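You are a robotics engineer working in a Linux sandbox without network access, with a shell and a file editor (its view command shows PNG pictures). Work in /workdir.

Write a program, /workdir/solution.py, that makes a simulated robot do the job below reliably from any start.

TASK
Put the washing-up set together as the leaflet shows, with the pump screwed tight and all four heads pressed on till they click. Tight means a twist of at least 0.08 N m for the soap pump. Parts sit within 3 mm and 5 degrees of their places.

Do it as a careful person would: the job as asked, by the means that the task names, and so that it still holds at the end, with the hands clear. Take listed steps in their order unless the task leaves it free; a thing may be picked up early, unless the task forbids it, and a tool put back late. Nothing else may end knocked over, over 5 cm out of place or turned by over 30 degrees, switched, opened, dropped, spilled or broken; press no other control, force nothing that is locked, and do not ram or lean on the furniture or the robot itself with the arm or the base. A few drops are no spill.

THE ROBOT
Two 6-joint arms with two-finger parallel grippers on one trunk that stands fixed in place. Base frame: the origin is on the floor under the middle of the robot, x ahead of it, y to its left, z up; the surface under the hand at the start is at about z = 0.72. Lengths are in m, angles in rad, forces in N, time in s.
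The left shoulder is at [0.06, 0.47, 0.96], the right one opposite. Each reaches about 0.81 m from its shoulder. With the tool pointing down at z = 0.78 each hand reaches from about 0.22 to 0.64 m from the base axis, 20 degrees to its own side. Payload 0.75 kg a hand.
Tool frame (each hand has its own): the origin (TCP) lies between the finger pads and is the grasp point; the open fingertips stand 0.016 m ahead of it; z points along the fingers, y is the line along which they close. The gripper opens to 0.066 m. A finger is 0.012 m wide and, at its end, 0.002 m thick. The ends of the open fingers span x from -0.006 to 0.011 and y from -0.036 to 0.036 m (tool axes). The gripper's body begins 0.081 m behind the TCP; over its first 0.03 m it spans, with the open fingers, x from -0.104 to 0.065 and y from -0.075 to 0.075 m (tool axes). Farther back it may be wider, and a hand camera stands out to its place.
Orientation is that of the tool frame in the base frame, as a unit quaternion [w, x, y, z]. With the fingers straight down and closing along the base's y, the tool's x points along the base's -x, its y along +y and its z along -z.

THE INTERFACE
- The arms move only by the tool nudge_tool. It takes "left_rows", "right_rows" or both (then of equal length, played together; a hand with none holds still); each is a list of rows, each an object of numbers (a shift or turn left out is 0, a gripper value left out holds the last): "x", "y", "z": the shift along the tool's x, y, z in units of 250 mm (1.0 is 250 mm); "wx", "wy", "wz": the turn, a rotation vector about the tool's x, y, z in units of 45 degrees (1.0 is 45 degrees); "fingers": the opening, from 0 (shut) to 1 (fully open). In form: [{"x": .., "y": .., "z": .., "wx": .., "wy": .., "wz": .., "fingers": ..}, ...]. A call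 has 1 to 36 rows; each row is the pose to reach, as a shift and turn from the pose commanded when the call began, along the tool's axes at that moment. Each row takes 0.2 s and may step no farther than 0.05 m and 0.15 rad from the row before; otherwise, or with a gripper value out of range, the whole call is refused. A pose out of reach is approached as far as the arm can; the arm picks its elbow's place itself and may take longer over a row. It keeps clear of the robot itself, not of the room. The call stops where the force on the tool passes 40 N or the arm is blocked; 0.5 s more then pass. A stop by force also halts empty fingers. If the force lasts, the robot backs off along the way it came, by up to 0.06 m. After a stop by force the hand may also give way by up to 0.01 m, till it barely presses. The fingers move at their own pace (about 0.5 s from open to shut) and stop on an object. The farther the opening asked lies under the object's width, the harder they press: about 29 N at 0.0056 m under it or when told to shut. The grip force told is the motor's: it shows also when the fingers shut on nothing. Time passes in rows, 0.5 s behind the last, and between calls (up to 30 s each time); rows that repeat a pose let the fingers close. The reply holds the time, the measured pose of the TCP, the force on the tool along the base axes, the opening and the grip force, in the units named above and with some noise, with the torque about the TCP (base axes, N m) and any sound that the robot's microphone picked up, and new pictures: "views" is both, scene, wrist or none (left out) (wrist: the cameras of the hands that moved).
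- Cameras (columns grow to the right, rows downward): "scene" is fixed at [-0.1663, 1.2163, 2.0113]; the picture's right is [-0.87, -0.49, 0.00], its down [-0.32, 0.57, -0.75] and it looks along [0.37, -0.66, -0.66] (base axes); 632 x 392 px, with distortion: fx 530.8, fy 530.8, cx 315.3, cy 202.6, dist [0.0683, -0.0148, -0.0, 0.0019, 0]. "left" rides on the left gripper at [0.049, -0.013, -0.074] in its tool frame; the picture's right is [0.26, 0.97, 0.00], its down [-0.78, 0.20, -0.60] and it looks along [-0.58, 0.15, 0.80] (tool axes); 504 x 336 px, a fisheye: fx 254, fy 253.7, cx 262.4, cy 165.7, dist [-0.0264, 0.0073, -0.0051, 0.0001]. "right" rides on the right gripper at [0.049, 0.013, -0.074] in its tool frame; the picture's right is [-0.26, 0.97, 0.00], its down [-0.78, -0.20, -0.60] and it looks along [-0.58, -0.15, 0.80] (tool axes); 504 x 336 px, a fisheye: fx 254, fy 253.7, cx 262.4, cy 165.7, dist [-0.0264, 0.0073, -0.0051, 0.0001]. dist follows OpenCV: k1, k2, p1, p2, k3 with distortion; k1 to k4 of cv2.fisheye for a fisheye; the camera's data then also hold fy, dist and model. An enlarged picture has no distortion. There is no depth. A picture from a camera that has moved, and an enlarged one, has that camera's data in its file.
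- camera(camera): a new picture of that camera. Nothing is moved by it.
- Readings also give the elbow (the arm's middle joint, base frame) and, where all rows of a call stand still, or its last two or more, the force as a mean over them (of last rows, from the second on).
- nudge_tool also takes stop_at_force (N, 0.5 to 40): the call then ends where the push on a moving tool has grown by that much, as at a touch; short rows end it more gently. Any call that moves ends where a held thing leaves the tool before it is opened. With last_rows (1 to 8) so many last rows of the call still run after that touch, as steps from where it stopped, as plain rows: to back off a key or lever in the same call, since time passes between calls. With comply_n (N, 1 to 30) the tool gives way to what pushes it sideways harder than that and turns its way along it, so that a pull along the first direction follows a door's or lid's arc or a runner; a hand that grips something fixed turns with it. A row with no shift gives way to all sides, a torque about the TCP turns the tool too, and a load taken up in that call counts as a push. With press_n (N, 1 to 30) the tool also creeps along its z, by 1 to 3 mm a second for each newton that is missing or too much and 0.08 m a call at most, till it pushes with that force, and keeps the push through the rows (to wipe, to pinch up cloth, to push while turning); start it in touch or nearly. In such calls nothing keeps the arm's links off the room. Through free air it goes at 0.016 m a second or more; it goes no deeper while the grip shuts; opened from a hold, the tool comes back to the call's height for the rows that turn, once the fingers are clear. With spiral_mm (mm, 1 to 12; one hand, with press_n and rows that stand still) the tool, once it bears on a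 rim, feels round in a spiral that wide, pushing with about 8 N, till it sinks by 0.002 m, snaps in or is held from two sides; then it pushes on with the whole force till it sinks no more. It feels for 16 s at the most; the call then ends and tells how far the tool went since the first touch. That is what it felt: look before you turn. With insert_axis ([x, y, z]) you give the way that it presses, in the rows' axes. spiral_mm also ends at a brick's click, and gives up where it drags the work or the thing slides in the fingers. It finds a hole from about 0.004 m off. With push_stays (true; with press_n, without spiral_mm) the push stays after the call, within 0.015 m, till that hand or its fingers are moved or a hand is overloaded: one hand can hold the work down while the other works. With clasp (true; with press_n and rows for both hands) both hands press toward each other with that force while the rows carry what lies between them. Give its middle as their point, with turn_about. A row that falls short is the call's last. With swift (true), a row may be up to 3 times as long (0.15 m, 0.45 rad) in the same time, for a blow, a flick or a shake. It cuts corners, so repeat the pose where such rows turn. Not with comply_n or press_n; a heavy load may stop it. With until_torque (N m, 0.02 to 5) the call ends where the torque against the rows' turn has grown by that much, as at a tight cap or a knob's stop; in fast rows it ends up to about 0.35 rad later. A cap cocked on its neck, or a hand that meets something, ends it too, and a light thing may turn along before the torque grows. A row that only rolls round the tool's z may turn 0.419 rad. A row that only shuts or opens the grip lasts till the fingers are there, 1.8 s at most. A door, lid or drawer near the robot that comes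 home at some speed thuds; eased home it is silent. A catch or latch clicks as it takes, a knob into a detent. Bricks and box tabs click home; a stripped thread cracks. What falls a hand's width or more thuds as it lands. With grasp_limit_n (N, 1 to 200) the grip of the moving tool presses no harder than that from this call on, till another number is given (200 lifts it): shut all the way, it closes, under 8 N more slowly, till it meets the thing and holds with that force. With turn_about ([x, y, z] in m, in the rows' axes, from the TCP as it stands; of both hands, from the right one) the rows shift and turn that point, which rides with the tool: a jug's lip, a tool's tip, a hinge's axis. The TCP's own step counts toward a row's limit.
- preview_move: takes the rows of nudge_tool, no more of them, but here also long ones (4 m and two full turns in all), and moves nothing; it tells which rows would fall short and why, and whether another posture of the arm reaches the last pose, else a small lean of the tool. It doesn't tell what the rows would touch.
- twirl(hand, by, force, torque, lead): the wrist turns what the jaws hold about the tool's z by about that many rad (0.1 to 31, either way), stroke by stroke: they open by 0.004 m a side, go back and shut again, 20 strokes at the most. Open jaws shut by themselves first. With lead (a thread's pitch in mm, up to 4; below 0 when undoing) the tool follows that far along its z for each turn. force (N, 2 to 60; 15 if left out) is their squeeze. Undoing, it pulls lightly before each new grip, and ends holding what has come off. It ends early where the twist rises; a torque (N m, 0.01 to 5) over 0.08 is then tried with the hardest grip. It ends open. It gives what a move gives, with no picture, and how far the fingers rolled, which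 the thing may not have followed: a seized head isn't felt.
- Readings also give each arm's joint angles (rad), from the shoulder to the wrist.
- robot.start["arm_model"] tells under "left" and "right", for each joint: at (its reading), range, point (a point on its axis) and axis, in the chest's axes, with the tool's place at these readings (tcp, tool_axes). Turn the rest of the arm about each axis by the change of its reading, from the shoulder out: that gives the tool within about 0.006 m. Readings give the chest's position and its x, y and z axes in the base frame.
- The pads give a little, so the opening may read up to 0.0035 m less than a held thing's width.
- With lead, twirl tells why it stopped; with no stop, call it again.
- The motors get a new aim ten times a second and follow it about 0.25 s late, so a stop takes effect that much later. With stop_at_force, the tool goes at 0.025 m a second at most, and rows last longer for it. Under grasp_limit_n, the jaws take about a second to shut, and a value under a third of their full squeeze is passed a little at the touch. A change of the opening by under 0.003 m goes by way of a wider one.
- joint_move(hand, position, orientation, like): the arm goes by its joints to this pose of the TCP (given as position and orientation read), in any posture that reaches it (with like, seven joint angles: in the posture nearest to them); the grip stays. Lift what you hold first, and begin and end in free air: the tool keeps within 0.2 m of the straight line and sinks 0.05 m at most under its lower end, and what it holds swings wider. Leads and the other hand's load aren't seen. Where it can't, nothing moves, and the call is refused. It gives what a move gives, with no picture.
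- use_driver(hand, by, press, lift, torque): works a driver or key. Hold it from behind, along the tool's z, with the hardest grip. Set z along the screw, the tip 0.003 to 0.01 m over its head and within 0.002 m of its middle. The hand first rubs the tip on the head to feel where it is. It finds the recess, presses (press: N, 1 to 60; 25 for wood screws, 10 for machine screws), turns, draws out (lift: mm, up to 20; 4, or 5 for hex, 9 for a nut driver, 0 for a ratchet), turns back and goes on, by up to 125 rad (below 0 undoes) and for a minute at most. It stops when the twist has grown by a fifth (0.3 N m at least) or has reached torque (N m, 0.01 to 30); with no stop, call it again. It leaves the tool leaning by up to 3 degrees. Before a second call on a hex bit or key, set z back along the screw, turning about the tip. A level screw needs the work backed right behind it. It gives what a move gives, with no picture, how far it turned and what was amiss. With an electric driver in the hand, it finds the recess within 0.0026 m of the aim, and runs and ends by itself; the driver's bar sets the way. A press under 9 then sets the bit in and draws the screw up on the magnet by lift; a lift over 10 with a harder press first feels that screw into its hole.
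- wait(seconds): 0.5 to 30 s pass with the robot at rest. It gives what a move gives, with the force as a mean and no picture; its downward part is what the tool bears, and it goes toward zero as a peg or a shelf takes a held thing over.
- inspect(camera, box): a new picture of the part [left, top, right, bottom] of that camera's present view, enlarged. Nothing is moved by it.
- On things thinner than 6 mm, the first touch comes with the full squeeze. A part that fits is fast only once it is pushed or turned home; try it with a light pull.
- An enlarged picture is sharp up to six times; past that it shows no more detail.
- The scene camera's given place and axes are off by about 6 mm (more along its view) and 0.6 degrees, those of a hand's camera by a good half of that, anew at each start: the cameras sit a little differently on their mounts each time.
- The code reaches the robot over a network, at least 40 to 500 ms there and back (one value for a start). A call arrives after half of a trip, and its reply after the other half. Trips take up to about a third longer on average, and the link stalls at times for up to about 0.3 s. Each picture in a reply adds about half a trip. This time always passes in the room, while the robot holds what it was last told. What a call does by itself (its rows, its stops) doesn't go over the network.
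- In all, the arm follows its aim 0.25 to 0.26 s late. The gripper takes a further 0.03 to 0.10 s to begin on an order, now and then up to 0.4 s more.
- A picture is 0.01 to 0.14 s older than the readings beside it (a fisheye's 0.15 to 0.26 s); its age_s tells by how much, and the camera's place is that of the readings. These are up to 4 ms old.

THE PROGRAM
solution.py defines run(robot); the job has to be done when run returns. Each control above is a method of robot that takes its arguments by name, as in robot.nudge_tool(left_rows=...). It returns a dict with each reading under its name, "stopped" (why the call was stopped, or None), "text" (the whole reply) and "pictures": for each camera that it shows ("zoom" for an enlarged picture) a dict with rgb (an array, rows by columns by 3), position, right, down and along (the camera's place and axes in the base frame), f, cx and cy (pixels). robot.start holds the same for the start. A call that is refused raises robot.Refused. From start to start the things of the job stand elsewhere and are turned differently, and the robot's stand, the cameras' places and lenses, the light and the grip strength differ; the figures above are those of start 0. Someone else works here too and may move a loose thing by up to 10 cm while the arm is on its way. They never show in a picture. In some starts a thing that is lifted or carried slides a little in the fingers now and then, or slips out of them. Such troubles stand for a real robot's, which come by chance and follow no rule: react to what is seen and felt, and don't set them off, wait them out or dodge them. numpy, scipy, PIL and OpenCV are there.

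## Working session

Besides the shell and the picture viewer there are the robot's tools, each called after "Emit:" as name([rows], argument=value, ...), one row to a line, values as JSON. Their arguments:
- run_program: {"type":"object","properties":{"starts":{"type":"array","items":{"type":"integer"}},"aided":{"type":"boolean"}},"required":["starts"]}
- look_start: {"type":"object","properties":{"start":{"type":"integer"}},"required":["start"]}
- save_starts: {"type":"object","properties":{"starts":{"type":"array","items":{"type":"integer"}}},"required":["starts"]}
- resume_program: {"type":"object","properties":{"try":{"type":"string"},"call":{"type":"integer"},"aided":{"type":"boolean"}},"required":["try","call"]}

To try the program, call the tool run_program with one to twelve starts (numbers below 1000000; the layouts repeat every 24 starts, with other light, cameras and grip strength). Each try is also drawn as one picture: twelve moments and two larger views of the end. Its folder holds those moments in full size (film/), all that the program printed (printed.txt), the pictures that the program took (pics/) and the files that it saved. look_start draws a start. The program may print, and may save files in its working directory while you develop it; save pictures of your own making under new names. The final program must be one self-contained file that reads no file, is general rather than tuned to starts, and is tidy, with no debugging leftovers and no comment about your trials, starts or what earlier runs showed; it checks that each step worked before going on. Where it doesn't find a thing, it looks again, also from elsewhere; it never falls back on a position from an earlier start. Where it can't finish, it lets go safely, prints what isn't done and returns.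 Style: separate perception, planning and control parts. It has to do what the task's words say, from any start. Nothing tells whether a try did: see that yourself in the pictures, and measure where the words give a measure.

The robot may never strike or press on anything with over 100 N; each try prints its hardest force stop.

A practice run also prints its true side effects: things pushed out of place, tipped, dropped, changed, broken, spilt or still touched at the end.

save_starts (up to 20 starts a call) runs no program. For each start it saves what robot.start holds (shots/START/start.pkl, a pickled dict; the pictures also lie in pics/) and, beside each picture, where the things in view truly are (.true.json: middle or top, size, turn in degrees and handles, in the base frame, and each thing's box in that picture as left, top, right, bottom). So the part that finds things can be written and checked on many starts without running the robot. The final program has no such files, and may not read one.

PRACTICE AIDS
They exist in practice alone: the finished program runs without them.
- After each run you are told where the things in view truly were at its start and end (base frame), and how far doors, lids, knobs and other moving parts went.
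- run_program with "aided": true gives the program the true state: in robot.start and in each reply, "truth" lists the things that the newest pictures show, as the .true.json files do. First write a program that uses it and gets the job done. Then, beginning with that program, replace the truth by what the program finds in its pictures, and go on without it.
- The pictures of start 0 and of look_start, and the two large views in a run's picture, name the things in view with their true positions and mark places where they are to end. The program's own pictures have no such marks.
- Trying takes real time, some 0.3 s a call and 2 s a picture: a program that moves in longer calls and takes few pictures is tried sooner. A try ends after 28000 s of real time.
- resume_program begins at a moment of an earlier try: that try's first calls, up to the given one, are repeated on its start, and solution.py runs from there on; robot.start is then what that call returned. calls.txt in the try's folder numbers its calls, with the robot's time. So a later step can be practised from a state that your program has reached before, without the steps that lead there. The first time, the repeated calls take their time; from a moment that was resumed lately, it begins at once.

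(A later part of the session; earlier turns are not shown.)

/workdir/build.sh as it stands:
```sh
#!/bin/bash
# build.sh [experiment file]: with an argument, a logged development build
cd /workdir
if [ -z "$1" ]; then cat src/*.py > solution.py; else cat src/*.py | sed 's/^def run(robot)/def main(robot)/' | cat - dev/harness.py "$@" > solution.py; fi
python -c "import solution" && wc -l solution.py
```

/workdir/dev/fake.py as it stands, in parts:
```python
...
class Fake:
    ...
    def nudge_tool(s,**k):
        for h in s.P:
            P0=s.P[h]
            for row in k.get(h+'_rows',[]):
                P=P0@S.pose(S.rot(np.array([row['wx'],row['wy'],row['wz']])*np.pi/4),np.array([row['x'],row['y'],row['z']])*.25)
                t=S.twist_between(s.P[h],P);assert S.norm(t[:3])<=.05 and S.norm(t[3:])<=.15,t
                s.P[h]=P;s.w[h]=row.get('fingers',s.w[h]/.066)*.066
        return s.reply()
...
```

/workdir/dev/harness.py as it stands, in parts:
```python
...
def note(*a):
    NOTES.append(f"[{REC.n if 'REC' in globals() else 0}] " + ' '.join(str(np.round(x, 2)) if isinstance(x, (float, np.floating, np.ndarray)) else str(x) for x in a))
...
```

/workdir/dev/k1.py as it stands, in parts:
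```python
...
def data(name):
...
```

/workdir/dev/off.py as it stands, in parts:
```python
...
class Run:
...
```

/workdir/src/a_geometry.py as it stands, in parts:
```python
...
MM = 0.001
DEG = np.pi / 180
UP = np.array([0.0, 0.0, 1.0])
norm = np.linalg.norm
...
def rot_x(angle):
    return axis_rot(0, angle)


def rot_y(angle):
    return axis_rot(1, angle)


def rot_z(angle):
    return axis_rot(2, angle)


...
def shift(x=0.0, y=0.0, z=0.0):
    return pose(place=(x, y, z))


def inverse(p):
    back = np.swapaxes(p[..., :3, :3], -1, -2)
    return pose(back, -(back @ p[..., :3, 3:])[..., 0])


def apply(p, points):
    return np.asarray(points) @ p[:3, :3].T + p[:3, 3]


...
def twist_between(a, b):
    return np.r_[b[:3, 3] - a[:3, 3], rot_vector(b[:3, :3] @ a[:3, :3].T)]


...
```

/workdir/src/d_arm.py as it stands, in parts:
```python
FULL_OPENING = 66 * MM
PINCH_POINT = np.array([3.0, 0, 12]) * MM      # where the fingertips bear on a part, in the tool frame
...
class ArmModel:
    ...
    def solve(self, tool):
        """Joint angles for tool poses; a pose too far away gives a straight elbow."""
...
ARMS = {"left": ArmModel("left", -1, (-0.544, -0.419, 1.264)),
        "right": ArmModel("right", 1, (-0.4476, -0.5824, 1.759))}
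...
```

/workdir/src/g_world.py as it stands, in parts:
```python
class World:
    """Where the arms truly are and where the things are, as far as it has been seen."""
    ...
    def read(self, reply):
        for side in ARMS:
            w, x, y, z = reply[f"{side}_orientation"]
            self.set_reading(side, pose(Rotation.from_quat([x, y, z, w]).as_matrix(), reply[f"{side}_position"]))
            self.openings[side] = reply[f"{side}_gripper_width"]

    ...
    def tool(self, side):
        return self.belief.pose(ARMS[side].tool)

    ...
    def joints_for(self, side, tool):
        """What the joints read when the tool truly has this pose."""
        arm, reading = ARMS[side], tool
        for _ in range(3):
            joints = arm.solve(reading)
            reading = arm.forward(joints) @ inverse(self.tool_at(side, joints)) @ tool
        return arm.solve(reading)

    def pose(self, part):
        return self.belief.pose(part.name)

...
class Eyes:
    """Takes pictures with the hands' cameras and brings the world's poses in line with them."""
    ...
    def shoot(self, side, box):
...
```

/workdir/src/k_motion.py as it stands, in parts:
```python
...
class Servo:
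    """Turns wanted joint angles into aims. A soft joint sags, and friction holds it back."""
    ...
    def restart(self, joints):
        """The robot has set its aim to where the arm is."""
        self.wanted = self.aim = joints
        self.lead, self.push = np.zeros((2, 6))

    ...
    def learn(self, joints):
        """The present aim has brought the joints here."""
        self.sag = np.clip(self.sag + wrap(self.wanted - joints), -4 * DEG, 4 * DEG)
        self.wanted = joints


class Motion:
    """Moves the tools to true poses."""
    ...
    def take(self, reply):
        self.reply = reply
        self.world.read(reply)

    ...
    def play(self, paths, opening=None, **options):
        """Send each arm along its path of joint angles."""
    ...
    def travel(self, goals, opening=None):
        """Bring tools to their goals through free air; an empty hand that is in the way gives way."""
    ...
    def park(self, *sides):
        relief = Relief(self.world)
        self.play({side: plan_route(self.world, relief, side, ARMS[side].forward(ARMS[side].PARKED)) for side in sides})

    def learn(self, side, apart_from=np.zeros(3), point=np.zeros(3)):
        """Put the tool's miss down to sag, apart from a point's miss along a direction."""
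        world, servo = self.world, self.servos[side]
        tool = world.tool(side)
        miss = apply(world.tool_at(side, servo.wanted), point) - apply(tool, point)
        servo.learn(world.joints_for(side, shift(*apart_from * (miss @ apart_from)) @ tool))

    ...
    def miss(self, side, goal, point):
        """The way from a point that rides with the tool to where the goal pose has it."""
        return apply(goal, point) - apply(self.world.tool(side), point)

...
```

```bash
cd /workdir && cut -c1-190 runs/015_start1/notes.txt | sed 's/  */ /g'
```

```text
[2] travel [ 1.92 -0.18 -0.86] [ 0.98 0.5 1.12 -0. 1.34 0. ]
[3] 50 [-0.71 1.18 -1.66 0.09 0.33 -0.08] [-0.1 -0.08 0.41 0.26 -0.08 -0.22] [-1. 1. 1. 1. -1. -1.]
[4] 50 [-1.81 -0.02 -0.36 0.08 -0.18 -0.05] [ 0.24 -0.25 0.49 -0.23 -0.28 0.23] [-1. 0.18 1. 1. -1. -1. ]
[5] 50 [-1.11 -0.32 1.24 -0.08 -0.23 -0.05] [ 0.18 -0.26 0.22 -0.17 -0.15 0.15] [ 1. -1. 1. -1. -1. 1.]
[6] 50 [ 0.29 0.08 1.74 -0.27 0.14 -0.09] [-0.14 -0.14 -0.09 0.31 0.07 -0.27] [ 1. -1. 1. -1. -1. 1.]
[7] 45 [ 1.59 0.68 0.74 -0.14 -0.07 0.04] [-0.2 -0.06 -0.03 0.05 -0.07 -0.17] [-1. -1. 1. 1. -1. -1.]
[8] 40 [ 0.99 0.68 0.54 0.24 0.12 -0.06] [-0.13 0.18 -0.43 0. 0.52 -0.19] [-1. -0.05 1. 1. -1. -1. ]
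[9] 35 [-0.01 -1.42 0.04 0.02 -0.01 0.1 ] [ 0.11 0.26 -0.45 -0.06 0.2 0.22] [-1. 1. 1. 1. -1. -1.]
[10] 25 [-1.51 0.48 -5.06 0.23 0.14 0.09] [ 0.13 0.12 0.75 -0.06 -0.6 0.23] [ 1. 1. 1. -1. -1. 1.]
[11] 15 [-0.41 -0.32 -0.46 0.03 -0.02 -0.06] [ 0.07 0.03 0.03 -0.04 -0.06 0.02] [ 1. 1. 1. -1. -1. 1.]
[12] 5 [-0.01 0.38 0.74 -0.13 -0.07 -0.06] [-0.03 -0.2 0.22 0.03 -0.16 -0.1 ] [ 1. 1. 1. -1. -1. 1.]
[13] 3 [ 0.29 -0.02 1.24 -0.13 -0.06 0.09] [-0.03 -0.12 -0.02 0.02 -0. 0.06] [-1. -0.1 1. 1. -1. -1. ]
[14] 1 [ 0.29 -0.12 -0.66 -0.13 -0.07 -0.06] [-0.03 -0.01 0.16 0.03 -0.3 -0.1 ] [-1. -0.3 1. 1. -1. 1. ]
[15] 0 [ 0.69 -0.52 1.24 0.02 -0.01 0.1 ] [-0.02 0.11 -0.44 -0.04 0.34 0.09] [-1. 0.17 1. 1. -1. -1. ]
[16] 0 [ 0.69 -0.52 1.34 0.03 -0.02 -0.06] [-0.02 0.1 -0.44 -0.02 0.35 -0.08] [-1. 1. -1. -1. 1. 1.]
[17] 20 [-0.31 -0.22 3.84 -0.19 -0.17 0.04] [ 0.06 -0.34 -0.14 -0.05 0.23 0.11] [-1. -1. -1. -1. 1. -1.]
[18] 20 [-0.21 0.18 0.44 -0.19 -0.17 0.04] [ 0.02 -0.25 0.37 -0.05 -0.37 0.08] [ 1. -1. -1. -1. 1. 1.]
[19] travel [-0.65 -0.36 -1.35] [ 1.1 0.52 1.09 -0.31 1.13 -0.57]
[20] 50 [ 0.64 0.81 -2.36 0.75 0.05 -0.05] [-0.01 0.41 -0.36 -0.17 0.6 -0.27] [ 1. 0.96 1. -1. -1. 1. ]
[21] 50 [ 0.04 0.21 -2.46 0.45 0.24 -0.14] [-0.04 0.32 -0.21 0.15 0.31 -0.34] [ 0.04 1. -1. -1. 1. -1. ]
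[22] 50 [ 0.14 -0.89 -0.86 -0.49 0.13 0.56] [ 0. 0.08 0.06 0.03 -0.32 0.76] [-1. 1. -1. 1. 1. -1.]
[23] 50 [ 0.14 0.11 0.74 -0.11 -0.16 -0.41] [-0.05 -0.23 0.3 0.05 -0.38 -0.39] [-0.81 1. 0.41 1. -1. 1. ]
[24] 45 [-0.26 1.01 -0.26 0.19 -0.03 0.16] [ 0.04 -0.08 0.17 -0.2 0.13 0.21] [-1. -0. 1. -1. -1. -1.]
[25] 40 [-0.06 0.41 -0.56 0.2 -0.06 0.08] [ 0.05 0.05 0.01 -0.19 0.13 0.13] [ 1. 0.74 1. -1. -1. 1. ]
[26] 35 [ 0.14 -0.79 1.54 -0.41 0.34 -0.02] [-0.15 -0.04 -0.27 0.61 0.01 -0.3 ] [ 1. 1. 1. -1. -1. 1.]
[27] 25 [ 0.14 1.31 -2.86 0.36 -0.07 0.12] [ 0.02 0.08 0.39 -0.35 -0.12 0.26] [-1. 1. 1. 1. -1. 1.]
[28] 15 [ 0.04 -1.29 0.04 0.08 -0.24 -0.19] [ 0.12 0.19 -0.28 -0.24 0.04 -0.03] [ 0.13 1. 1. -1. -1. 1. ]
[29] 5 [-1.16 -0.09 0.54 -0.08 -0.05 -0.15] [ 0.1 -0.2 0.27 -0.02 -0.16 0.01] [ 1. 1. 1. -1. -1. 1.]
[30] 3 [-0.66 -1.69 2.44 -0.36 -0.09 -0.04] [ 0.12 -0.09 -0.24 0.06 -0. 0.07] [ 1. -0.07 1. -1. -1. 1. ]
[31] 1 [ 0.44 -0.49 0.54 -0.22 0.07 0.13] [-0.06 0.03 -0.14 0.14 -0.04 0.06] [ 1. 0.07 0.3 -1. -1. 1. ]
[32] 0 [ 0.04 1.91 -1.36 0.48 0.29 0.45] [-0.05 0.12 -0.11 0.02 0.64 0.21] [-1. 0.97 -0.63 1. -1. 1. ]
[33] 0 [ 0.64 -0.79 -0.16 -0.11 -0.16 -0.41] [-0.06 0.04 0.02 0.03 -0.37 -0.39] [-1. 1. -1. 1. 1. 1.]
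[34] 20 [-0.36 -1.19 5.64 -0.68 0.09 -0.06] [-0.05 -0.43 -0.3 0.51 0.08 -0.28] [-1. -1. -1. 1. 1. -1.]
[35] 20 [ 0.54 1.01 -0.16 -0.12 -0.4 -0.14] [-0.02 -0.32 0.71 -0.41 -0.67 0.16] [-1. -1. -1. 1. 1. -1.]
[36] travel [-1.46 -0.64 -0.91] [0.36 0.4 1.26 0.01 1.46 1.04]
[37] 50 [ 1.04 1.78 -3.1 0.47 0.04 -0.13] [-0.07 0.32 0.09 -0.43 -0.2 -0.13] [ 1. 1. 1. -1. -1. 1.]
[38] 50 [-0.36 -0.22 0.3 -0.22 0.29 0.19] [-0.09 0.07 -0.17 0.31 0.29 0.05] [-1. 1. 1. -1. -1. -1.]
[39] 50 [ 0.24 -0.32 1.3 -0.29 -0.22 0.19] [-0.05 -0.2 0.06 0.19 -0.18 0.11] [-1. 1. -1. 1. 1. 1.]
[40] 50 [ 0.04 0.38 1.5 -0.07 -0.15 -0.13] [-0.05 -0.19 0.01 0.01 0.02 -0.18] [-1. -1. 0.52 1. -1. 1. ]
[41] 45 [ 0.34 0.58 0.5 0.04 -0.11 -0.13] [-0.05 -0.06 -0. -0.08 -0.03 -0.17] [-1. -1. 1. 1. -1. -1.]
[42] 40 [0.34 0.28 0.3 0.07 0.15 0.23] [-0.04 0.15 -0.29 -0.01 0.31 0.19] [-1. 0.41 1. -1. -1. -1. ]
[43] 35 [-0.36 0.18 -2.7 0.03 0.25 -0.13] [-0.03 0.2 0.2 0.06 -0.15 -0.17] [-1. 1. 1. -1. -1. 1.]
[44] 25 [-0.26 0.78 -1.1 0.15 -0.07 -0.13] [-0.01 -0.06 0.32 -0.17 -0.27 -0.1 ] [-1. 1. 1. 1. -1. -1.]
[45] 15 [0.94 0.08 0.5 0.11 0.04 0.23] [-0.01 0.19 -0.41 -0.09 0.29 0.24] [-1. 1. 1. -1. -1. -1.]
[46] 5 [ 0.54 0.28 -0.1 0.11 0.04 -0.02] [-0.02 0.13 -0.2 -0.09 0.14 -0.02] [-1. 1. 1. -1. -1. 1.]
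[47] 3 [ 0.24 -0.42 2.7 -0.18 -0.18 0.08] [-0.01 -0.25 -0.13 0.11 0.14 0.05] [-1. 1. 1. -1. -1. 0.06]
[48] 1 [ 0.34 -1.12 1.9 -0.36 -0.37 -0.13] [ 0.03 -0.29 0.1 0.21 -0.28 -0.17] [-1. -0.4 1. 1. -1. 1. ]
[49] 0 [ 0.34 0.48 0.7 0.01 -0.36 0.23] [-0.01 -0.24 0.25 -0.14 -0.35 0.26] [ 1. -1. 1. 1. -1. -1.]
[50] 0 [-1.36 0.58 -1.3 0.39 0.62 -0.02] [ 0.05 0.27 -0.19 -0.15 0.64 0.07] [ 0.06 -1. 1. -1. -1. 1. ]
[51] 20 [ 0.24 -0.52 0.7 -0.25 -0.33 -0.02] [ 0. -0.23 0.23 0.12 -0.4 -0.05] [ 1. -1. -1. -1. 1. 1.]
[52] 20 [-0.86 -0.02 -1.4 -0.01 0.36 -0.02] [-0.02 0.14 0.04 0.14 0.15 -0.08] [ 1. -1. 1. 1. -1. -1.]
[55] press 10 [-4.1, -0.2, 6.7] [-0.11, 0.3, 0.05] [-0.44 -0.18 -0.22 -3.91 -0.17 3.14] [ -0.12 -0.03 -10. 0. -0. -0.1 ]
[56] press 5 [-3.2, -0.8, 3.9] [-0.07, 0.29, 0.05] [-0.43 -0.08 -0.17 -3.93 -0.2 3.17] [-0.82 -0.13 -5.5 -0.01 0.11 -0.1 ]
[57] press 0 [-3.9, -0.3, 4.2] [-0.08, 0.26, 0.07] [-0.44 0.01 -0.22 -3.98 -0.02 3.1 ] [-1.42 -0.13 -0.8 -0.02 0.34 -0.21]
[58] press -5 [-7.9, 0.5, 28.7] [-0.06, 0.55, 0.11] [-0.39 0.93 -0.32 -3.99 -0.84 3.15] [-1.32 -0.33 0.4 -0.02 0.34 -0.21]
[62] press 10 [1.4, -1.2, 4.2] [0.26, 0.08, -0.06] [ 0.11 0.64 0.52 0.61 -0.3 -0.37] [ -0.42 1.19 -11.5 0.27 0.24 0.25]
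[63] press 5 [-2.1, 3.7, 4.0] [0.33, 0.11, -0.04] [ 0.13 0.54 0.14 0.09 -0.73 0.02] [ 1.68 -0.31 -5.5 -0.07 -0.35 0.25]
[64] press 0 [-1.6, 3.6, 3.7] [0.21, 0.24, 0.04] [ 0.13 0.53 0.12 0.13 -0.38 -0.16] [ 0.38 1.79 -1. 0.35 -0.07 0.09]
[65] press -5 [-6.2, 13.3, 17.0] [0.04, 0.07, 0.07] [ 0.11 1.18 0.06 0.22 -0.87 -0.18] [ 0.08 2.09 -0.7 0.41 0.03 0.15]
[66] press -10 [-9.5, 18.1, 27.5] [0.16, 0.16, 0.07] [ 0.12 1.87 0. 0.22 -1.49 -0.18] [-0.02 2.19 -0.6 0.41 0.03 0.15]
[70] press 10 [0.4, -0.9, 2.6] [0.02, 0.01, 0.06] [-0.42 0.51 0.41 -1.28 0.48 0.9 ] [-1.56 1.19 -9.77 0.26 0.21 0.39]
[71] press 5 [-4.0, 0.7, 4.7] [0.19, 0.16, 0.17] [-0.29 0.52 -0.08 -1.4 0.29 1.16] [-1.06 0.29 -5.07 0.16 -0.02 0.32]
[72] press 0 [-6.8, -0.1, 17.6] [-0.24, 0.09, 0.06] [-0.38 0.86 -0.14 -1.6 -0.05 1.36] [-0.96 0.39 -2.07 0.02 -0.02 0.32]
[73] press -5 [-11.2, -1.9, 32.4] [-0.2, 0.26, 0.18] [-0.71 1.66 -0.39 -1.6 -0.79 1.52] [-1.06 0.49 -1.77 -0.46 0.1 0.61]
[75] TEXT nudge_tool None ['left hand out of reach, approached as far as the arm can: row 13 (row 13: joint 4, 6 at its end (1 is at the shoulder); short by 0.011 m and 0.052 rad)']
[75] Traceback (most recent call last):
 File "solution.py", line 1532, in run
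 try: main(REC)
 ~~~~^^^^^
 File "solution.py", line 1552, in main
 G = down(s, p, 0, tilt, lean); m.travel({s: shift(z=.03) @ G}, 0); m.line(s, shift(z=.015) @ G); m.learn(s)
 ~~~~~~~~^^^^^^^^^^^^^^^^^^^^^^^^^^
 File "solution.py", line 1439, in travel
 self.play({side: [*path, path[-1]] for side, path in paths.items()}, opening)
 ~~~~~~~~~^^^^^^^^^^^^^^^^^^^^^^^^^^^^^^^^^^^^^^^^^^^^^^^^^^^^^^^^^^^^^^^^^^^^
 File "solution.py", line 1427, in play
 raise Trouble(f"a move ended early: {cut_short}")
<run_path>.Trouble: a move ended early: out of reach
```

```bash
cd /workdir && cat tmp/plot.py | head -20; python - <<'EOF'
exec(open('/workdir/dev/k1.py').read().split("if __name__")[0])
R=Run('015_start1');d=data('015_start1')['left'];A=(d[:,0]+d[:,2])/DEG;Q=d[:,2]/DEG
J=np.array([c[2]['left_joint angles'] for n,c in R.calls.items() if c[0]=='nudge_tool'])[:len(A)]/DEG
print(J[2]-J[3],Q[2]-Q[3],J[2],Q[2])
for k in list(range(2,18))+list(range(19,35)):
    print(k+1,' | '.join('%5.2f %5.2f %5.2f'%(A[k,j]-A[k-1,j],Q[k,j]-Q[k-1,j],A[k,j]-Q[k,j]) for j in range(6)))
EOF
```

```text
import cv2,numpy as np
COL=[(200,0,0),(0,0,220),(0,150,0),(0,140,220),(180,0,180),(120,120,0)]
def plot(series,title='',w=600,h=220,x=None):
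    im=np.full((h,w,3),255,np.uint8);S=[np.asarray(s,float) for s in series];lo=min(np.nanmin(s) for s in S);hi=max(np.nanmax(s) for s in S)+1e-9
    Y=lambda v:(h-15-(v-lo)/(hi-lo)*(h-30))
    if lo<0<hi: cv2.line(im,(0,int(Y(0))),(w,int(Y(0))),(200,200,200))
    for s,c in zip(S,COL):
        xx=np.arange(len(s)) if x is None else np.asarray(x);X=45+(xx-xx.min())/(xx.max()-xx.min()+1e-12)*(w-55)
        p=np.c_[X,Y(s)].round().astype(np.int32);cv2.polylines(im,[p],False,c,1,cv2.LINE_AA)
        for a in p: cv2.circle(im,tuple(a),1,c,-1)
    cv2.putText(im,f'{hi:.3g}',(0,15),0,.4,0);cv2.putText(im,f'{lo:.3g}',(0,h-10),0,.4,0);cv2.putText(im,title,(w//2,12),0,.45,0);cv2.rectangle(im,(0,0),(w-1,h-1),0)
    return im
[ 0.29 -0.11  0.   -0.23 -0.34  0.11  0.29] [ 0.35 -0.17  0.08 -0.5  -0.2   0.44] [55.81 29.91  0.   65.78 -0.17 74.2   0.  ] [55.82 29.7  66.1  -0.26 73.94  0.22]
3 -0.38 -0.12 -0.30 |  0.92  1.00  0.64 |  2.93  2.02 -0.15 |  0.28 -0.11  0.18 | -3.04 -2.96  0.15 | -0.25  0.17 -0.26
4 -0.10 -0.35 -0.06 | -0.53  0.17 -0.06 |  0.41 -0.08  0.34 |  0.26  0.50 -0.05 | -0.08  0.20 -0.14 | -0.22 -0.44 -0.04
5  0.40  0.07  0.28 | -0.90  0.01 -0.97 |  0.49  0.27  0.56 | -0.35 -0.06 -0.34 | -0.28 -0.13 -0.29 |  0.43  0.08  0.31
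6  0.18  0.32  0.14 | -0.26 -0.12 -1.11 |  0.22  0.31  0.48 | -0.17 -0.48 -0.03 | -0.15 -0.23 -0.22 |  0.15  0.42  0.04
7 -0.30  0.06 -0.22 | -0.01  0.05 -1.17 |  0.66  0.68  0.45 |  0.43  0.26  0.14 | -0.80 -0.74 -0.28 | -0.47 -0.10 -0.33
8 -0.20 -0.07 -0.36 |  0.61 -0.09 -0.47 |  0.69  1.13  0.02 |  0.05  0.05  0.15 | -0.93 -1.45  0.24 | -0.17  0.02 -0.52
9 -0.13 -0.24 -0.25 |  0.92  0.07  0.38 |  0.26  0.71 -0.44 |  0.00  0.07  0.09 | -0.34 -0.54  0.44 | -0.19 -0.41 -0.30
10  0.27 -0.02  0.04 |  0.63  0.52  0.49 |  0.86  0.11  0.32 | -0.18 -0.00 -0.09 | -1.48 -0.88 -0.16 |  0.42 -0.02  0.13
11  0.13  0.06  0.11 |  0.54  0.51  0.53 |  1.98  1.95  0.35 | -0.06 -0.02 -0.13 | -2.25 -2.20 -0.22 |  0.23  0.21  0.15
12  0.07  0.10  0.08 |  0.51  0.72  0.32 |  1.17  0.95  0.57 | -0.04 -0.07 -0.10 | -1.68 -1.51 -0.38 |  0.02  0.12  0.05
13 -0.19 -0.00 -0.11 | -0.71  0.02 -0.41 |  0.44  0.45  0.55 |  0.15  0.01  0.03 | -0.48 -0.48 -0.38 | -0.30 -0.16 -0.10
14 -0.03 -0.00 -0.14 | -0.13 -0.01 -0.53 |  0.20  0.03  0.72 |  0.02 -0.01  0.06 | -0.32 -0.02 -0.68 |  0.26  0.16  0.00
15 -0.03 -0.01 -0.16 |  0.30 -0.07 -0.16 |  0.27  0.71  0.28 |  0.03  0.07  0.02 | -0.46 -0.80 -0.34 | -0.30 -0.19 -0.11
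16 -0.02  0.01 -0.18 |  0.57  0.01  0.40 | -0.94  0.01 -0.66 | -0.16 -0.02 -0.12 |  0.60 -0.01  0.27 |  0.29  0.17  0.02
17 -0.02 -0.08 -0.12 | -1.96 -0.51 -1.04 | -2.72 -2.59 -0.80 | -0.02  0.03 -0.18 |  3.59  3.36  0.50 | -0.28 -0.19 -0.07
18  0.22  0.04  0.06 | -0.34 -0.09 -1.29 | -0.14 -0.51 -0.42 | -0.05 -0.01 -0.22 |  0.23  0.60  0.13 |  0.31  0.04  0.21
20  0.03  0.04  0.08 |  1.26 -0.23 -0.01 |  4.33  4.20  0.35 | -0.54 -0.37 -0.34 | -4.08 -4.67 -0.22 |  1.51  1.58 -0.01
21 -0.09  0.03 -0.04 |  0.43  0.08  0.34 | -0.86 -0.15 -0.36 | -0.17 -0.32 -0.19 |  0.86  0.29  0.35 | -0.47  0.07 -0.55
22 -0.12 -0.04 -0.12 |  0.32  0.24  0.43 | -0.21 -0.27 -0.30 |  0.27  0.12 -0.04 |  0.31  0.63  0.03 | -0.34 -1.10  0.21
23  0.02  0.05 -0.16 |  0.08  0.31  0.20 |  0.41 -0.24  0.35 |  0.03 -0.02  0.01 | -0.58  0.05 -0.61 |  0.96  1.15  0.02
24 -0.07 -0.09 -0.13 | -0.64 -0.01 -0.44 |  1.18  0.86  0.67 | -0.23  0.09 -0.31 | -1.20 -1.33 -0.48 | -0.27 -0.28  0.03
25  0.20 -0.01  0.07 |  0.48  0.02  0.02 |  0.88  0.86  0.69 | -0.36 -0.17 -0.50 | -0.68 -0.81 -0.35 |  0.74  0.41  0.36
26  0.05  0.19 -0.07 |  0.36  0.25  0.12 |  0.70  0.97  0.42 | -0.36 -0.97  0.12 | -0.67 -0.69 -0.33 |  0.45  0.75  0.05
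27 -0.31 -0.16 -0.22 |  0.34  0.26  0.20 |  1.03  0.64  0.80 |  0.38  0.60 -0.11 | -1.57 -1.45 -0.45 |  0.35  0.09  0.32
28  0.11 -0.11 -0.00 |  0.52  0.32  0.40 |  1.59  1.87  0.52 | -0.84 -0.48 -0.47 | -1.66 -1.70 -0.41 |  0.93  0.96  0.29
29  0.19  0.02  0.17 |  0.68  0.89  0.19 |  0.84  0.57  0.79 | -0.64 -0.62 -0.49 | -1.48 -1.31 -0.57 |  0.65  0.64  0.30
30  0.10 -0.02  0.29 | -0.69 -0.00 -0.49 |  0.48  0.72  0.55 | -0.11 -0.16 -0.44 | -0.46 -0.46 -0.57 |  0.15  0.08  0.37
31  0.12  0.17  0.23 |  0.09 -0.02 -0.38 | -0.20  0.11  0.23 | -0.02 -0.16 -0.30 | -0.30 -0.26 -0.61 |  0.21  0.14  0.43
32 -0.22 -0.01  0.03 |  0.58 -0.04  0.24 | -0.27  0.07 -0.11 |  0.22  0.08 -0.16 | -0.18 -0.83  0.04 |  0.13 -0.07  0.64
33 -0.05  0.01 -0.03 |  0.14  0.08  0.30 | -0.20 -0.13 -0.18 |  0.02 -0.01 -0.13 |  0.90  1.02 -0.08 |  0.21  0.60  0.25
34 -0.06 -0.01 -0.08 | -2.04 -0.51 -1.23 | -2.22 -1.92 -0.48 |  0.83  0.31  0.39 |  2.66  2.57  0.01 | -1.95 -1.47 -0.23
35 -0.05 -0.02 -0.10 | -0.43 -0.11 -1.55 | -0.30 -1.01  0.23 |  0.51  0.92 -0.03 |  0.08  0.76 -0.66 | -0.28 -0.44 -0.07
```

```bash
cd /workdir && cat > dev/x4.py <<'EOF'
def down(side, p, roll=0, tilt=0, lean=0):
    o = np.array(p) - ARMS[side].shoulder
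    return pose(rot_z(np.arctan2(o[1], o[0])) @ rot_x(lean*DEG) @ rot_y(np.pi - tilt * DEG) @ rot_z(roll * DEG), p) @ shift(*-PINCH_POINT)
def main(robot):
    w = World(robot.start); e = Eyes(robot, w); m = Motion(robot, w)
    m.park('right'); s = 'left'
    m.travel({s: down(s, (.36, .03, .92), 0, 10)})
    def row(x=0, y=0, z=0, wx=0, wy=0, wz=0): return dict(x=x / 250, y=y / 250, z=z / 250, wx=wx / 45, wy=wy / 45, wz=wz / 45)
    def series(tag, n, rows):
        r0 = robot.wait(seconds=1); P = []; J = []
        for k in range(n):
            r = robot.nudge_tool(left_rows=rows); P.append((np.array(r['left_position']) - r0['left_position']) @ w.readings[s][:3, :3] / MM); J.append(np.delete(np.array(r['left_joint angles']) - r0['left_joint angles'], 2) * 1000)
        r = robot.wait(seconds=3); P.append((np.array(r['left_position']) - r0['left_position']) @ w.readings[s][:3, :3] / MM); J.append(np.delete(np.array(r['left_joint angles']) - r0['left_joint angles'], 2) * 1000)
        note(tag, '\n', np.array(P).T.round(1), '\n', np.array(J).T.round().astype(int))
    series('wz .15', 14, [row(wz=.15)])
    series('y .25', 16, [row(y=.25)])
    series('y -.25 wiggle', 16, [row(y=-.25, wz=1.5), row(y=-.25)])
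    series('x .25', 16, [row(x=.25)])
    series('x -.25 wiggle', 16, [row(x=-.25, wz=1.5), row(x=-.25)])
    series('z 1', 16, [row(z=1)])
    series('z -1 wiggle', 16, [row(z=-1, wz=1.5), row(z=-1)])
    m.take(robot.wait(seconds=.5)); m.servos[s].restart(w.joints[s])
    for gap in (.1, .04, .01, -.01):
        L = pose(np.array([[0, 1, 0], [0, 0, -1], [-1, 0, 0]]) @ rot_z(.4), (.36, gap / 2, 1)) @ shift(z=-.016); R = pose(np.array([[0, -1, 0], [0, 0, 1], [-1, 0, 0]]) @ rot_z(1.17), (.36, -gap / 2, 1)) @ shift(z=-.016)
        note(ARMS['left'].solve(L), ARMS['right'].solve(R))
        try: m.travel({'left': L, 'right': R}, FULL_OPENING)
        except Trouble as t: note(t)
        note(gap, w.tool('left')[:3, 3] / MM, w.tool('right')[:3, 3] / MM); e.shoot('left', e.WIDE)
EOF
./build.sh dev/x4.py
```

```text
1564 solution.py
```

Emit:
run_program(starts=[1], aided=true)

```text
start 1: the program ran to its end; ended at 169 s after 135 calls; force stops 0; side effects: none; picture: runs/016_start1/film.png
truly, at the start (base frame, m): stone sink stand middle [0.36, -0.04, 0.748], turned -4.0 degrees; white sponge holder middle [0.699, 0.277, 0.759], turned 176.0 degrees; green divider middle [0.443, 0.125, 0.768], turned -90.0 degrees; green divider middle [0.502, 0.125, 0.768], turned -90.0 degrees; green soap dispenser middle [0.545, 0.24, 0.779], turned -23.0 degrees; pink sponge block middle [0.529, -0.007, 0.762], turned -120.0 degrees; blue scouring block middle [0.559, 0.382, 0.734], turned -103.0 degrees; teal tipped brush handle middle [0.645, -0.485, 0.784], turned -90.0 degrees; orange tipped brush handle middle [0.645, -0.325, 0.784], turned -90.0 degrees; purple tipped brush handle middle [0.645, -0.405, 0.784], turned -90.0 degrees; soap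 pump middle [0.665, 0.136, 0.743], turned -176.0 degrees; pump head middle [0.576, 0.154, 0.739], turned -113.0 degrees; teal bottle brush head middle [0.743, -0.418, 0.755], turned -105.0 degrees; orange pot brush head middle [0.491, -0.17, 0.745], turned -38.0 degrees; purple sponge head middle [0.639, -0.095, 0.753], turned 39.0 degrees; beech drying board middle [0.55, 0.195, 0.749], turned -90.0 degrees
truly, at the end (base frame, m): stone sink stand middle [0.36, -0.04, 0.748], turned -4.0 degrees; white sponge holder middle [0.699, 0.277, 0.759], turned 176.0 degrees; green divider middle [0.443, 0.125, 0.768], turned -90.0 degrees; green divider middle [0.502, 0.125, 0.768], turned -90.0 degrees; green soap dispenser middle [0.545, 0.24, 0.779], turned -23.0 degrees; pink sponge block middle [0.529, -0.007, 0.762], turned -120.0 degrees; blue scouring block middle [0.559, 0.382, 0.734], turned -103.0 degrees; teal tipped brush handle middle [0.645, -0.485, 0.784], turned -90.0 degrees; orange tipped brush handle middle [0.645, -0.325, 0.784], turned -90.0 degrees; purple tipped brush handle middle [0.645, -0.405, 0.784], turned -90.0 degrees; soap pump middle [0.665, 0.136, 0.743], turned -176.0 degrees; pump head middle [0.576, 0.154, 0.739], turned -113.0 degrees; teal bottle brush head middle [0.743, -0.418, 0.755], turned -105.0 degrees; orange pot brush head middle [0.491, -0.17, 0.745], turned -38.0 degrees; purple sponge head middle [0.639, -0.095, 0.753], turned 39.0 degrees; beech drying board middle [0.55, 0.195, 0.749], turned -90.0 degrees
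calls 135 real 107 in calls 107 cpu 1
```

```bash
cd /workdir && cut -c1-250 runs/016_start1/notes.txt | sed 's/  */ /g'
```

```text
[18] wz .15 
 [[ 0.1 0.1 0.1 0.1 0.1 0.1 0.4 0.4 0.4 0.4 0.4 0.3 0.2 0.3 0.6]
 [ 0.1 -0.1 -0.1 0. 0. 0. -0.1 -0.1 -0.1 -0. -0. 0.3 0.2 0.3 0.2]
 [ 0.2 0.9 1. 1.1 1.2 1.4 1.8 1.9 2.1 2.2 2.3 2.1 2.2 2.3 2.9]] 
 [[ 0 0 0 0 0 0 0 0 0 0 0 0 0 0 0]
 [ 0 0 1 1 1 1 1 1 1 3 3 3 3 3 3]
 [ 0 0 0 0 0 0 0 0 0 0 0 0 0 0 2]
 [ 0 0 0 0 0 0 0 0 0 0 0 0 0 0 1]
 [ 0 0 0 0 0 0 -2 -2 -2 -2 -2 -2 -2 -2 -2]
 [ 0 -9 -9 -9 -9 -16 -16 -16 -25 -25 -32 -32 -32 -37 -37]]
[36] y .25 
 [[ 0.1 0.1 0.2 0.2 0.1 0. 0.1 -0.2 -0.2 -0.3 -0.4 -0.3 -0.3 -0.3 -0.4 -0.3 0. ]
 [ 0.1 0.1 0.2 0.3 1. 1.1 1.1 1.2 1.2 1.2 1.3 1.8 2.2 2.2 3.1 3.1 3.6]
 [ 0.1 0.2 -0. 0.1 0.2 0.3 0.4 0.2 0.1 0.2 0.2 0.5 0.5 0.5 0.4 0.5 1.1]] 
 [[ 0 0 0 0 -2 -2 -2 -2 -2 -2 -2 -4 -4 -5 -7 -7 -7]
 [ 0 2 2 2 2 2 2 2 2 2 2 4 4 4 4 4 4]
 [ 0 0 0 0 0 0 0 -2 -2 -2 -2 -4 -4 -4 -4 -4 -2]
 [ 0 0 0 0 0 0 0 0 0 0 0 0 0 0 0 0 0]
 [ 0 0 0 0 0 0 0 0 0 0 0 0 0 0 0 0 0]
 [ 0 -3 -3 -3 -5 -5 -5 -5 -5 -5 -5 -7 -7 -7 -9 -10 -10]]
[54] y -.25 wiggle 
 [[-0. 0.5 0.5 0.4 0.1 0.2 0.3 0.4 0.2 -0.8 -0.7 0. -0.6 -0.2 -0.4 0.2 0.1]
 [ 0.1 -0.6 -0. -0.4 -0.3 -0.1 0.2 0.1 -0.3 -1.1 -1.3 -1.9 -1.9 -1.8 -1.7 -2.3 -2.5]
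 [ 0.1 -0.1 -0.1 -0.1 -0.1 0.1 0.1 -0.1 -0. 0. 0.1 0.1 0.2 0.2 0.3 0.3 0.4]] 
 [[ 0 0 0 0 0 0 0 0 0 2 3 3 3 3 3 5 5]
 [ 0 0 0 0 0 0 1 1 1 1 1 1 1 1 1 1 1]
 [ 0 0 0 0 0 0 0 -2 -2 -2 -2 -2 -2 -2 -2 -2 -2]
 [ 0 2 -1 2 0 0 -1 -1 -1 0 -1 2 2 0 0 -1 -1]
 [-1 4 4 4 2 2 4 4 4 -1 -1 2 -1 0 0 2 2]
 [-2 -6 3 -2 0 3 3 -2 1 1 3 -2 3 1 0 5 5]]
[72] x .25 
 [[ 0. -0.1 0.2 0.2 0.4 0.4 0.8 0.9 1. 1.2 1.3 1.4 1.5 1.7 3.1 3.2 3.5]
 [ 0. -0.1 -0. -0. -0. -0.1 -0.5 -0.5 -0.5 -0.1 -0. 0. -0.1 -0. -0.1 -0. -0.1]
 [ 0. 0. 0.9 1.1 1.2 1.2 1.5 1.6 1.6 2.2 2.3 2.3 2.4 2.5 3.9 3.9 3.8]] 
 [[ 0 0 0 0 0 0 0 0 0 0 0 0 0 0 0 0 0]
 [ 0 0 0 0 0 0 0 0 0 0 0 0 0 0 0 -1 -1]
 [ 0 0 4 4 4 5 7 7 7 11 11 11 11 12 18 18 19]
 [ 0 0 0 0 0 0 0 0 0 0 0 0 0 0 0 0 0]
 [ -2 -2 -3 -5 -5 -5 -5 -5 -7 -9 -9 -9 -9 -9 -10 -10 -10]
 [ 0 0 0 0 0 0 0 0 0 0 0 0 0 0 0 0 0]]
[90] x -.25 wiggle 
 [[ 0.4 -0.9 -0.9 -0.9 -0.9 -1. -1. -1. -1. -1.2 -1.3 -1.6 -1.8 -1.9 -2.1 -2.7 -3.2]
 [-0.4 -0.5 -0.9 -0.6 -0.5 -0.8 -0.9 -0.6 -0.9 -0.5 -0.4 -0.7 -0.8 -0.6 -0.5 -0.3 -0.2]
 [ 0. -0.7 -0.9 -0.8 -0.9 -1. -1.3 -1.5 -1.5 -1.6 -1.7 -1.9 -2.1 -2.2 -2.4 -3.9 -5.7]] 
 [[ 0 0 0 0 0 0 0 0 0 0 0 0 0 0 0 0 0]
 [ -2 -2 -2 -2 -2 -2 -2 -2 -2 -2 -2 -2 -2 -2 -2 -2 0]
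 [ -2 -3 -3 -3 -3 -3 -3 -3 -5 -5 -5 -7 -7 -9 -9 -14 -23]
 [ 2 2 3 3 2 3 5 3 5 2 2 3 3 3 3 2 2]
 [ 3 0 0 0 0 0 2 2 2 2 2 2 2 3 3 7 17]
 [ -4 0 -2 -4 -2 -4 -4 -4 -4 -2 2 -4 -5 -5 2 -2 0]]
[108] z 1 
 [[-0.1 -0.1 -0.1 -0.2 -0.4 -0.5 -1.3 -1.6 -1.8 -1.5 -1.8 -1.7 -1.6 -0.9 -1.4 -1.3 -1.2]
 [-0.1 -0.1 0. -0.3 -0.2 -0.4 -0.1 -0.2 -0.2 -0.3 -0.3 -0.2 -0.3 -0.4 -0.4 -0.2 -0.3]
 [ 0. 0.1 1. 1.9 2.9 4.1 4.8 5.4 6.8 8.2 8.6 9. 9.7 11.7 11.8 13.8 14.4]] 
 [[ 0 0 0 0 0 0 0 0 0 0 0 0 0 0 0 0 0]
 [ 0 0 1 3 5 7 8 10 10 12 12 14 14 17 17 19 21]
 [ 0 0 0 0 -1 -1 -1 0 6 6 6 7 9 9 9 13 13]
 [ 0 0 0 0 0 0 0 0 0 0 0 0 0 0 0 0 0]
 [ 0 0 -1 -1 -5 -7 -10 -14 -22 -22 -24 -28 -31 -31 -35 -36 -38]
 [ 0 0 0 0 0 2 3 3 3 3 3 3 3 3 3 3 3]]
[126] z -1 wiggle 
 [[-0. 0. 0.2 1.2 1.5 1.7 2.4 2.6 2.4 2.4 3.9 3.4 3.1 3.1 2.7 3.4 3. ]
 [ 0.1 -0.4 -0.3 -0.2 -0.4 -0.3 0.2 -0.3 -0.1 0.1 0.3 -0.4 0.2 0.4 0.4 -0.3 -0.1]
 [ 0.2 0.2 0.1 0.2 0.8 0.7 0.4 0.3 0.3 0.1 -0.4 -0.9 -2.6 -3. -3.4 -3.7 -4.6]] 
 [[ 0 0 0 0 0 0 0 0 0 0 0 0 0 0 0 0 0]
 [ 0 0 0 0 0 0 0 0 0 0 0 -2 -2 -2 -2 -2 -4]
 [ 0 0 0 0 1 1 1 1 1 1 0 0 -7 -7 -9 -9 -9]
 [ -2 1 1 0 1 1 0 1 1 0 -2 1 0 -2 -2 1 1]
 [ 0 0 0 5 3 3 7 10 10 10 19 19 28 30 28 31 33]
 [ -1 -5 -8 -5 -3 -3 -1 -7 -3 -1 2 -10 2 -1 0 -1 -1]]
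[127] [ 0.6 0.35 2.05 2.04 1.18 -2.89] [ 0.6 0.35 2.05 2.04 1.18 -1.32]
[128] 0.1 [ 360.2 64.5 1004.5] [ 358.1 -65.1 1001.9]
[129] [ 0.66 0.39 1.97 2.08 1.12 -2.88] [ 0.66 0.39 1.97 2.08 1.12 -1.31]
[130] 0.04 [ 357.9 35.6 1001.2] [359.4 -36.7 999.5]
[131] [ 0.69 0.42 1.93 2.1 1.1 -2.88] [ 0.69 0.42 1.93 2.1 1.1 -1.31]
[132] 0.01 [ 361.5 22. 1000.8] [359.1 -20.1 999.1]
[133] [ 0.71 0.43 1.9 2.11 1.08 -2.87] [ 0.71 0.43 1.9 2.11 1.08 -1.3 ]
[134] -0.01 [359.4 11.3 999.5] [360.3 -10.9 999.3]
```

```bash
cd /workdir && cat > dev/x5.py <<'EOF'
def down(side, p, roll=0, tilt=0, lean=0):
    o = np.array(p) - ARMS[side].shoulder
    return pose(rot_z(np.arctan2(o[1], o[0])) @ rot_x(lean*DEG) @ rot_y(np.pi - tilt * DEG) @ rot_z(roll * DEG), p) @ shift(*-PINCH_POINT)
def main(robot):
    w = World(robot.start); e = Eyes(robot, w); m = Motion(robot, w)
    m.park('left', 'right'); rng = np.random.default_rng(1); OUT = {}
    F0 = Servo.FRICTION; F1 = np.array([.04, .55, .2, 0, .1, 0]) * DEG; F2 = np.array([0, .55, 0, 0, 0, 0]) * DEG
    VAR = dict(A=('kick', 1, F0, 0), B=('joint', .6, F1, 0), C=('shift', .7, F1, 0), D=('shift', 1, F1, 0), E=('shift', .7, F2, 0), F=('shift', .7, F1, 4), G=('shift', .4, F1, 0))
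    for t in range(5):
        G = {s: down(s, (rng.uniform(.42, .52), -ARMS[s].sign * rng.uniform(.16, .22), .93), rng.uniform(-60, 60), rng.uniform(0, 25), rng.uniform(-12, 12)) for s in ARMS}
        pt = {s: apply(inverse(G[s]), G[s][:3, 3] - UP * .06) for s in ARMS}
        for name, (kind, gain, F, still) in VAR.items():
            Servo.FRICTION = F
            m.travel({s: shift(-.05, -ARMS[s].sign * .06, .06) @ G[s] for s in ARMS}); m.travel({s: shift(z=.04) @ G[s] for s in ARMS}); E = {s: [] for s in ARMS}
            for z in (20, 8, 8, 8, 8, 5, 2, -1):
                g = {s: shift(z=z * MM) @ G[s] for s in ARMS}
                m.play({s: [w.joints_for(s, g[s])] * (1 + still) for s in ARMS})
                for s in ARMS:
                    sv = m.servos[s]; miss = m.miss(s, g[s], pt[s]); turn = twist_between(w.tool(s), g[s])[3:]; E[s].append(np.r_[miss / MM, turn / DEG])
                    if kind == 'kick': m.learn(s)
                    elif kind == 'joint' or norm(turn) > .7 * DEG: sv.sag += gain * (sv.wanted - w.joints[s])
                    else: sv.sag += w.joints_for(s, shift(*gain * miss) @ g[s]) - sv.wanted
            for s in ARMS: OUT.setdefault(name, []).append(E[s])
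    for name, E in OUT.items():
        E = np.array(E); note(name, 'lat', np.sqrt((E[..., :2] ** 2).sum(2).mean(0)), 'z', np.sqrt((E[..., 2] ** 2).mean(0)).round(1), 'rot', np.sqrt((E[:, 2:, 3:] ** 2).sum(2).mean()))
EOF
./build.sh dev/x5.py && python dev/fake.py 1
```

```text
1561 solution.py
calls 351 real 8 in calls 0 cpu 8
```

Emit:
run_program(starts=[1,3], aided=true)

```text
start 1: the program ran to its end; ended at 413 s after 351 calls; force stops 0; side effects: none; picture: runs/017_start1/film.png
truly, at the start (base frame, m): stone sink stand middle [0.36, -0.04, 0.748], turned -4.0 degrees; white sponge holder middle [0.699, 0.277, 0.759], turned 176.0 degrees; green divider middle [0.443, 0.125, 0.768], turned -90.0 degrees; green divider middle [0.502, 0.125, 0.768], turned -90.0 degrees; green soap dispenser middle [0.545, 0.24, 0.779], turned -23.0 degrees; pink sponge block middle [0.529, -0.007, 0.762], turned -120.0 degrees; blue scouring block middle [0.559, 0.382, 0.734], turned -103.0 degrees; teal tipped brush handle middle [0.645, -0.485, 0.784], turned -90.0 degrees; orange tipped brush handle middle [0.645, -0.325, 0.784], turned -90.0 degrees; purple tipped brush handle middle [0.645, -0.405, 0.784], turned -90.0 degrees; soap pump middle [0.665, 0.136, 0.743], turned -176.0 degrees; pump head middle [0.576, 0.154, 0.739], turned -113.0 degrees; teal bottle brush head middle [0.743, -0.418, 0.755], turned -105.0 degrees; orange pot brush head middle [0.491, -0.17, 0.745], turned -38.0 degrees; purple sponge head middle [0.639, -0.095, 0.753], turned 39.0 degrees; beech drying board middle [0.55, 0.195, 0.749], turned -90.0 degrees
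truly, at the end (base frame, m): stone sink stand middle [0.36, -0.04, 0.748], turned -4.0 degrees; white sponge holder middle [0.699, 0.277, 0.759], turned 176.0 degrees; green divider middle [0.443, 0.125, 0.768], turned -90.0 degrees; green divider middle [0.502, 0.125, 0.768], turned -90.0 degrees; green soap dispenser middle [0.545, 0.24, 0.779], turned -23.0 degrees; pink sponge block middle [0.529, -0.007, 0.762], turned -120.0 degrees; blue scouring block middle [0.559, 0.382, 0.734], turned -103.0 degrees; orange tipped brush handle middle [0.645, -0.325, 0.784], turned -90.0 degrees; purple tipped brush handle middle [0.645, -0.405, 0.784], turned -90.0 degrees; soap pump middle [0.665, 0.136, 0.743], turned -176.0 degrees; pump head middle [0.576, 0.154, 0.739], turned -113.0 degrees; teal bottle brush head middle [0.743, -0.418, 0.755], turned -105.0 degrees; orange pot brush head middle [0.491, -0.17, 0.745], turned -38.0 degrees; purple sponge head middle [0.639, -0.095, 0.753], turned 39.0 degrees; beech drying board middle [0.55, 0.195, 0.749], turned -90.0 degrees; walnut drying board middle [0.55, -0.405, 0.737], turned -90.0 degrees
calls 351 real 316 in calls 304 cpu 10

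start 3: the program ran to its end; ended at 468 s after 351 calls; force stops 0; side effects: none; picture: runs/017_start3/film.png
truly, at the start (base frame, m): stone sink stand middle [0.547, -0.008, 0.748], turned -54.0 degrees; white sponge holder middle [0.714, 0.305, 0.758], turned -45.0 degrees; green divider middle [0.443, 0.225, 0.768], turned -90.0 degrees; green divider middle [0.502, 0.225, 0.768], turned -90.0 degrees; green soap dispenser middle [0.293, 0.174, 0.77], turned -110.0 degrees; pink sponge block middle [0.326, 0.266, 0.743], turned 84.0 degrees; blue scouring block middle [0.343, 0.419, 0.734], turned 15.0 degrees; teal tipped brush handle middle [0.645, -0.385, 0.784], turned -90.0 degrees; orange tipped brush handle middle [0.645, -0.225, 0.784], turned -90.0 degrees; purple tipped brush handle middle [0.645, -0.305, 0.784], turned -90.0 degrees; soap pump middle [0.414, 0.333, 0.743], turned 120.0 degrees; pump head middle [0.548, 0.462, 0.73], turned 70.0 degrees; teal bottle brush head middle [0.381, -0.135, 0.755], turned 5.0 degrees; orange pot brush head middle [0.466, -0.299, 0.754], turned 111.0 degrees; purple sponge head middle [0.395, -0.249, 0.753], turned 129.0 degrees; beech drying board middle [0.55, 0.295, 0.749], turned -90.0 degrees
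truly, at the end (base frame, m): stone sink stand middle [0.547, -0.008, 0.748], turned -54.0 degrees; white sponge holder middle [0.714, 0.305, 0.758], turned -45.0 degrees; green divider middle [0.443, 0.225, 0.768], turned -90.0 degrees; green divider middle [0.502, 0.225, 0.768], turned -90.0 degrees; green soap dispenser middle [0.293, 0.174, 0.77], turned -110.0 degrees; pink sponge block middle [0.326, 0.266, 0.743], turned 84.0 degrees; blue scouring block middle [0.343, 0.419, 0.734], turned 15.0 degrees; teal tipped brush handle middle [0.645, -0.385, 0.784], turned -90.0 degrees; orange tipped brush handle middle [0.645, -0.225, 0.784], turned -90.0 degrees; purple tipped brush handle middle [0.645, -0.305, 0.784], turned -90.0 degrees; soap pump middle [0.414, 0.333, 0.743], turned 120.0 degrees; pump head middle [0.548, 0.462, 0.73], turned 70.0 degrees; teal bottle brush head middle [0.381, -0.135, 0.755], turned 5.0 degrees; orange pot brush head middle [0.466, -0.299, 0.754], turned 111.0 degrees; purple sponge head middle [0.395, -0.249, 0.753], turned 129.0 degrees; beech drying board middle [0.55, 0.295, 0.749], turned -90.0 degrees
calls 351 real 338 in calls 326 cpu 10
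```

```bash
cd /workdir && cut -c1-250 runs/017_start*/notes.txt | sed 's/  */ /g'
```

```text
[351] A lat [1.58 1.17 1.25 0.87 0.86 1.28 0.99 0.73] z [2.5 0.6 2.3 1.5 0.9 1.5 1.7 1. ] rot 0.34
[351] B lat [1.73 1.25 1.14 1.09 1.51 1.39 1.46 1.59] z [3.1 1.6 0.8 1.5 1.9 1.2 1.7 1.3] rot 0.32
[351] C lat [1.93 1.32 1.06 1.02 1.03 0.91 1.13 1.2 ] z [3.2 1.1 1.7 2.2 2.2 1. 1.9 1.8] rot 0.4
[351] D lat [1.67 0.78 0.73 1.17 1.37 1.1 1.1 1.24] z [3.2 0.7 2.3 2.4 1.6 1.6 1.7 0.8] rot 0.33
[351] E lat [2.82 1.4 1.02 1.01 1.15 1.09 0.99 1.39] z [4.8 1.4 1.4 2. 2.2 0.6 2.2 2. ] rot 0.39
[351] F lat [1.78 1.01 0.69 0.81 1.02 0.99 1.17 1.37] z [2.6 0.9 1.3 1.5 1.7 1. 1.8 1.5] rot 0.37
[351] G lat [1.94 1.48 1.08 0.83 0.87 0.95 1.02 0.8 ] z [3.2 1.8 1. 1.1 1.3 0.6 1.5 1.2] rot 0.33
[351] A lat [1.86 1.4 1.72 1.38 1.35 1.6 0.85 0.99] z [2.9 1.1 2.1 1.3 1.3 1.6 1.1 1.9] rot 0.34
[351] B lat [3.22 2.1 1.29 1.36 1.55 1.31 1.01 0.98] z [3.3 1.5 1.8 3.4 3.9 2.1 1.4 1.6] rot 0.39
[351] C lat [1.57 1.59 1.13 1.13 1.48 1.41 1.06 2.08] z [2.9 1.5 1.4 2.2 2.4 1.1 1.8 2.1] rot 0.41
[351] D lat [2.02 1.2 1.27 1. 1.88 1.24 1.24 2.2 ] z [3.3 1.3 2. 2.3 2.6 1.5 1.8 2.4] rot 0.39
[351] E lat [2.96 2.25 1.21 0.97 1.16 1.24 1.05 1.2 ] z [5.1 1.9 1.8 2.6 3. 0.9 1.7 2.8] rot 0.34
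[351] F lat [2.57 1.47 1.2 1.05 1.3 1.01 0.85 1.41] z [2.9 1.2 1.2 1.9 2.2 0.9 2.3 2.1] rot 0.3
[351] G lat [2.32 2.11 1.79 1.46 1.18 0.94 0.86 1.12] z [3.3 2.1 1.1 1.2 1.5 0.8 1.6 1.7] rot 0.35
```

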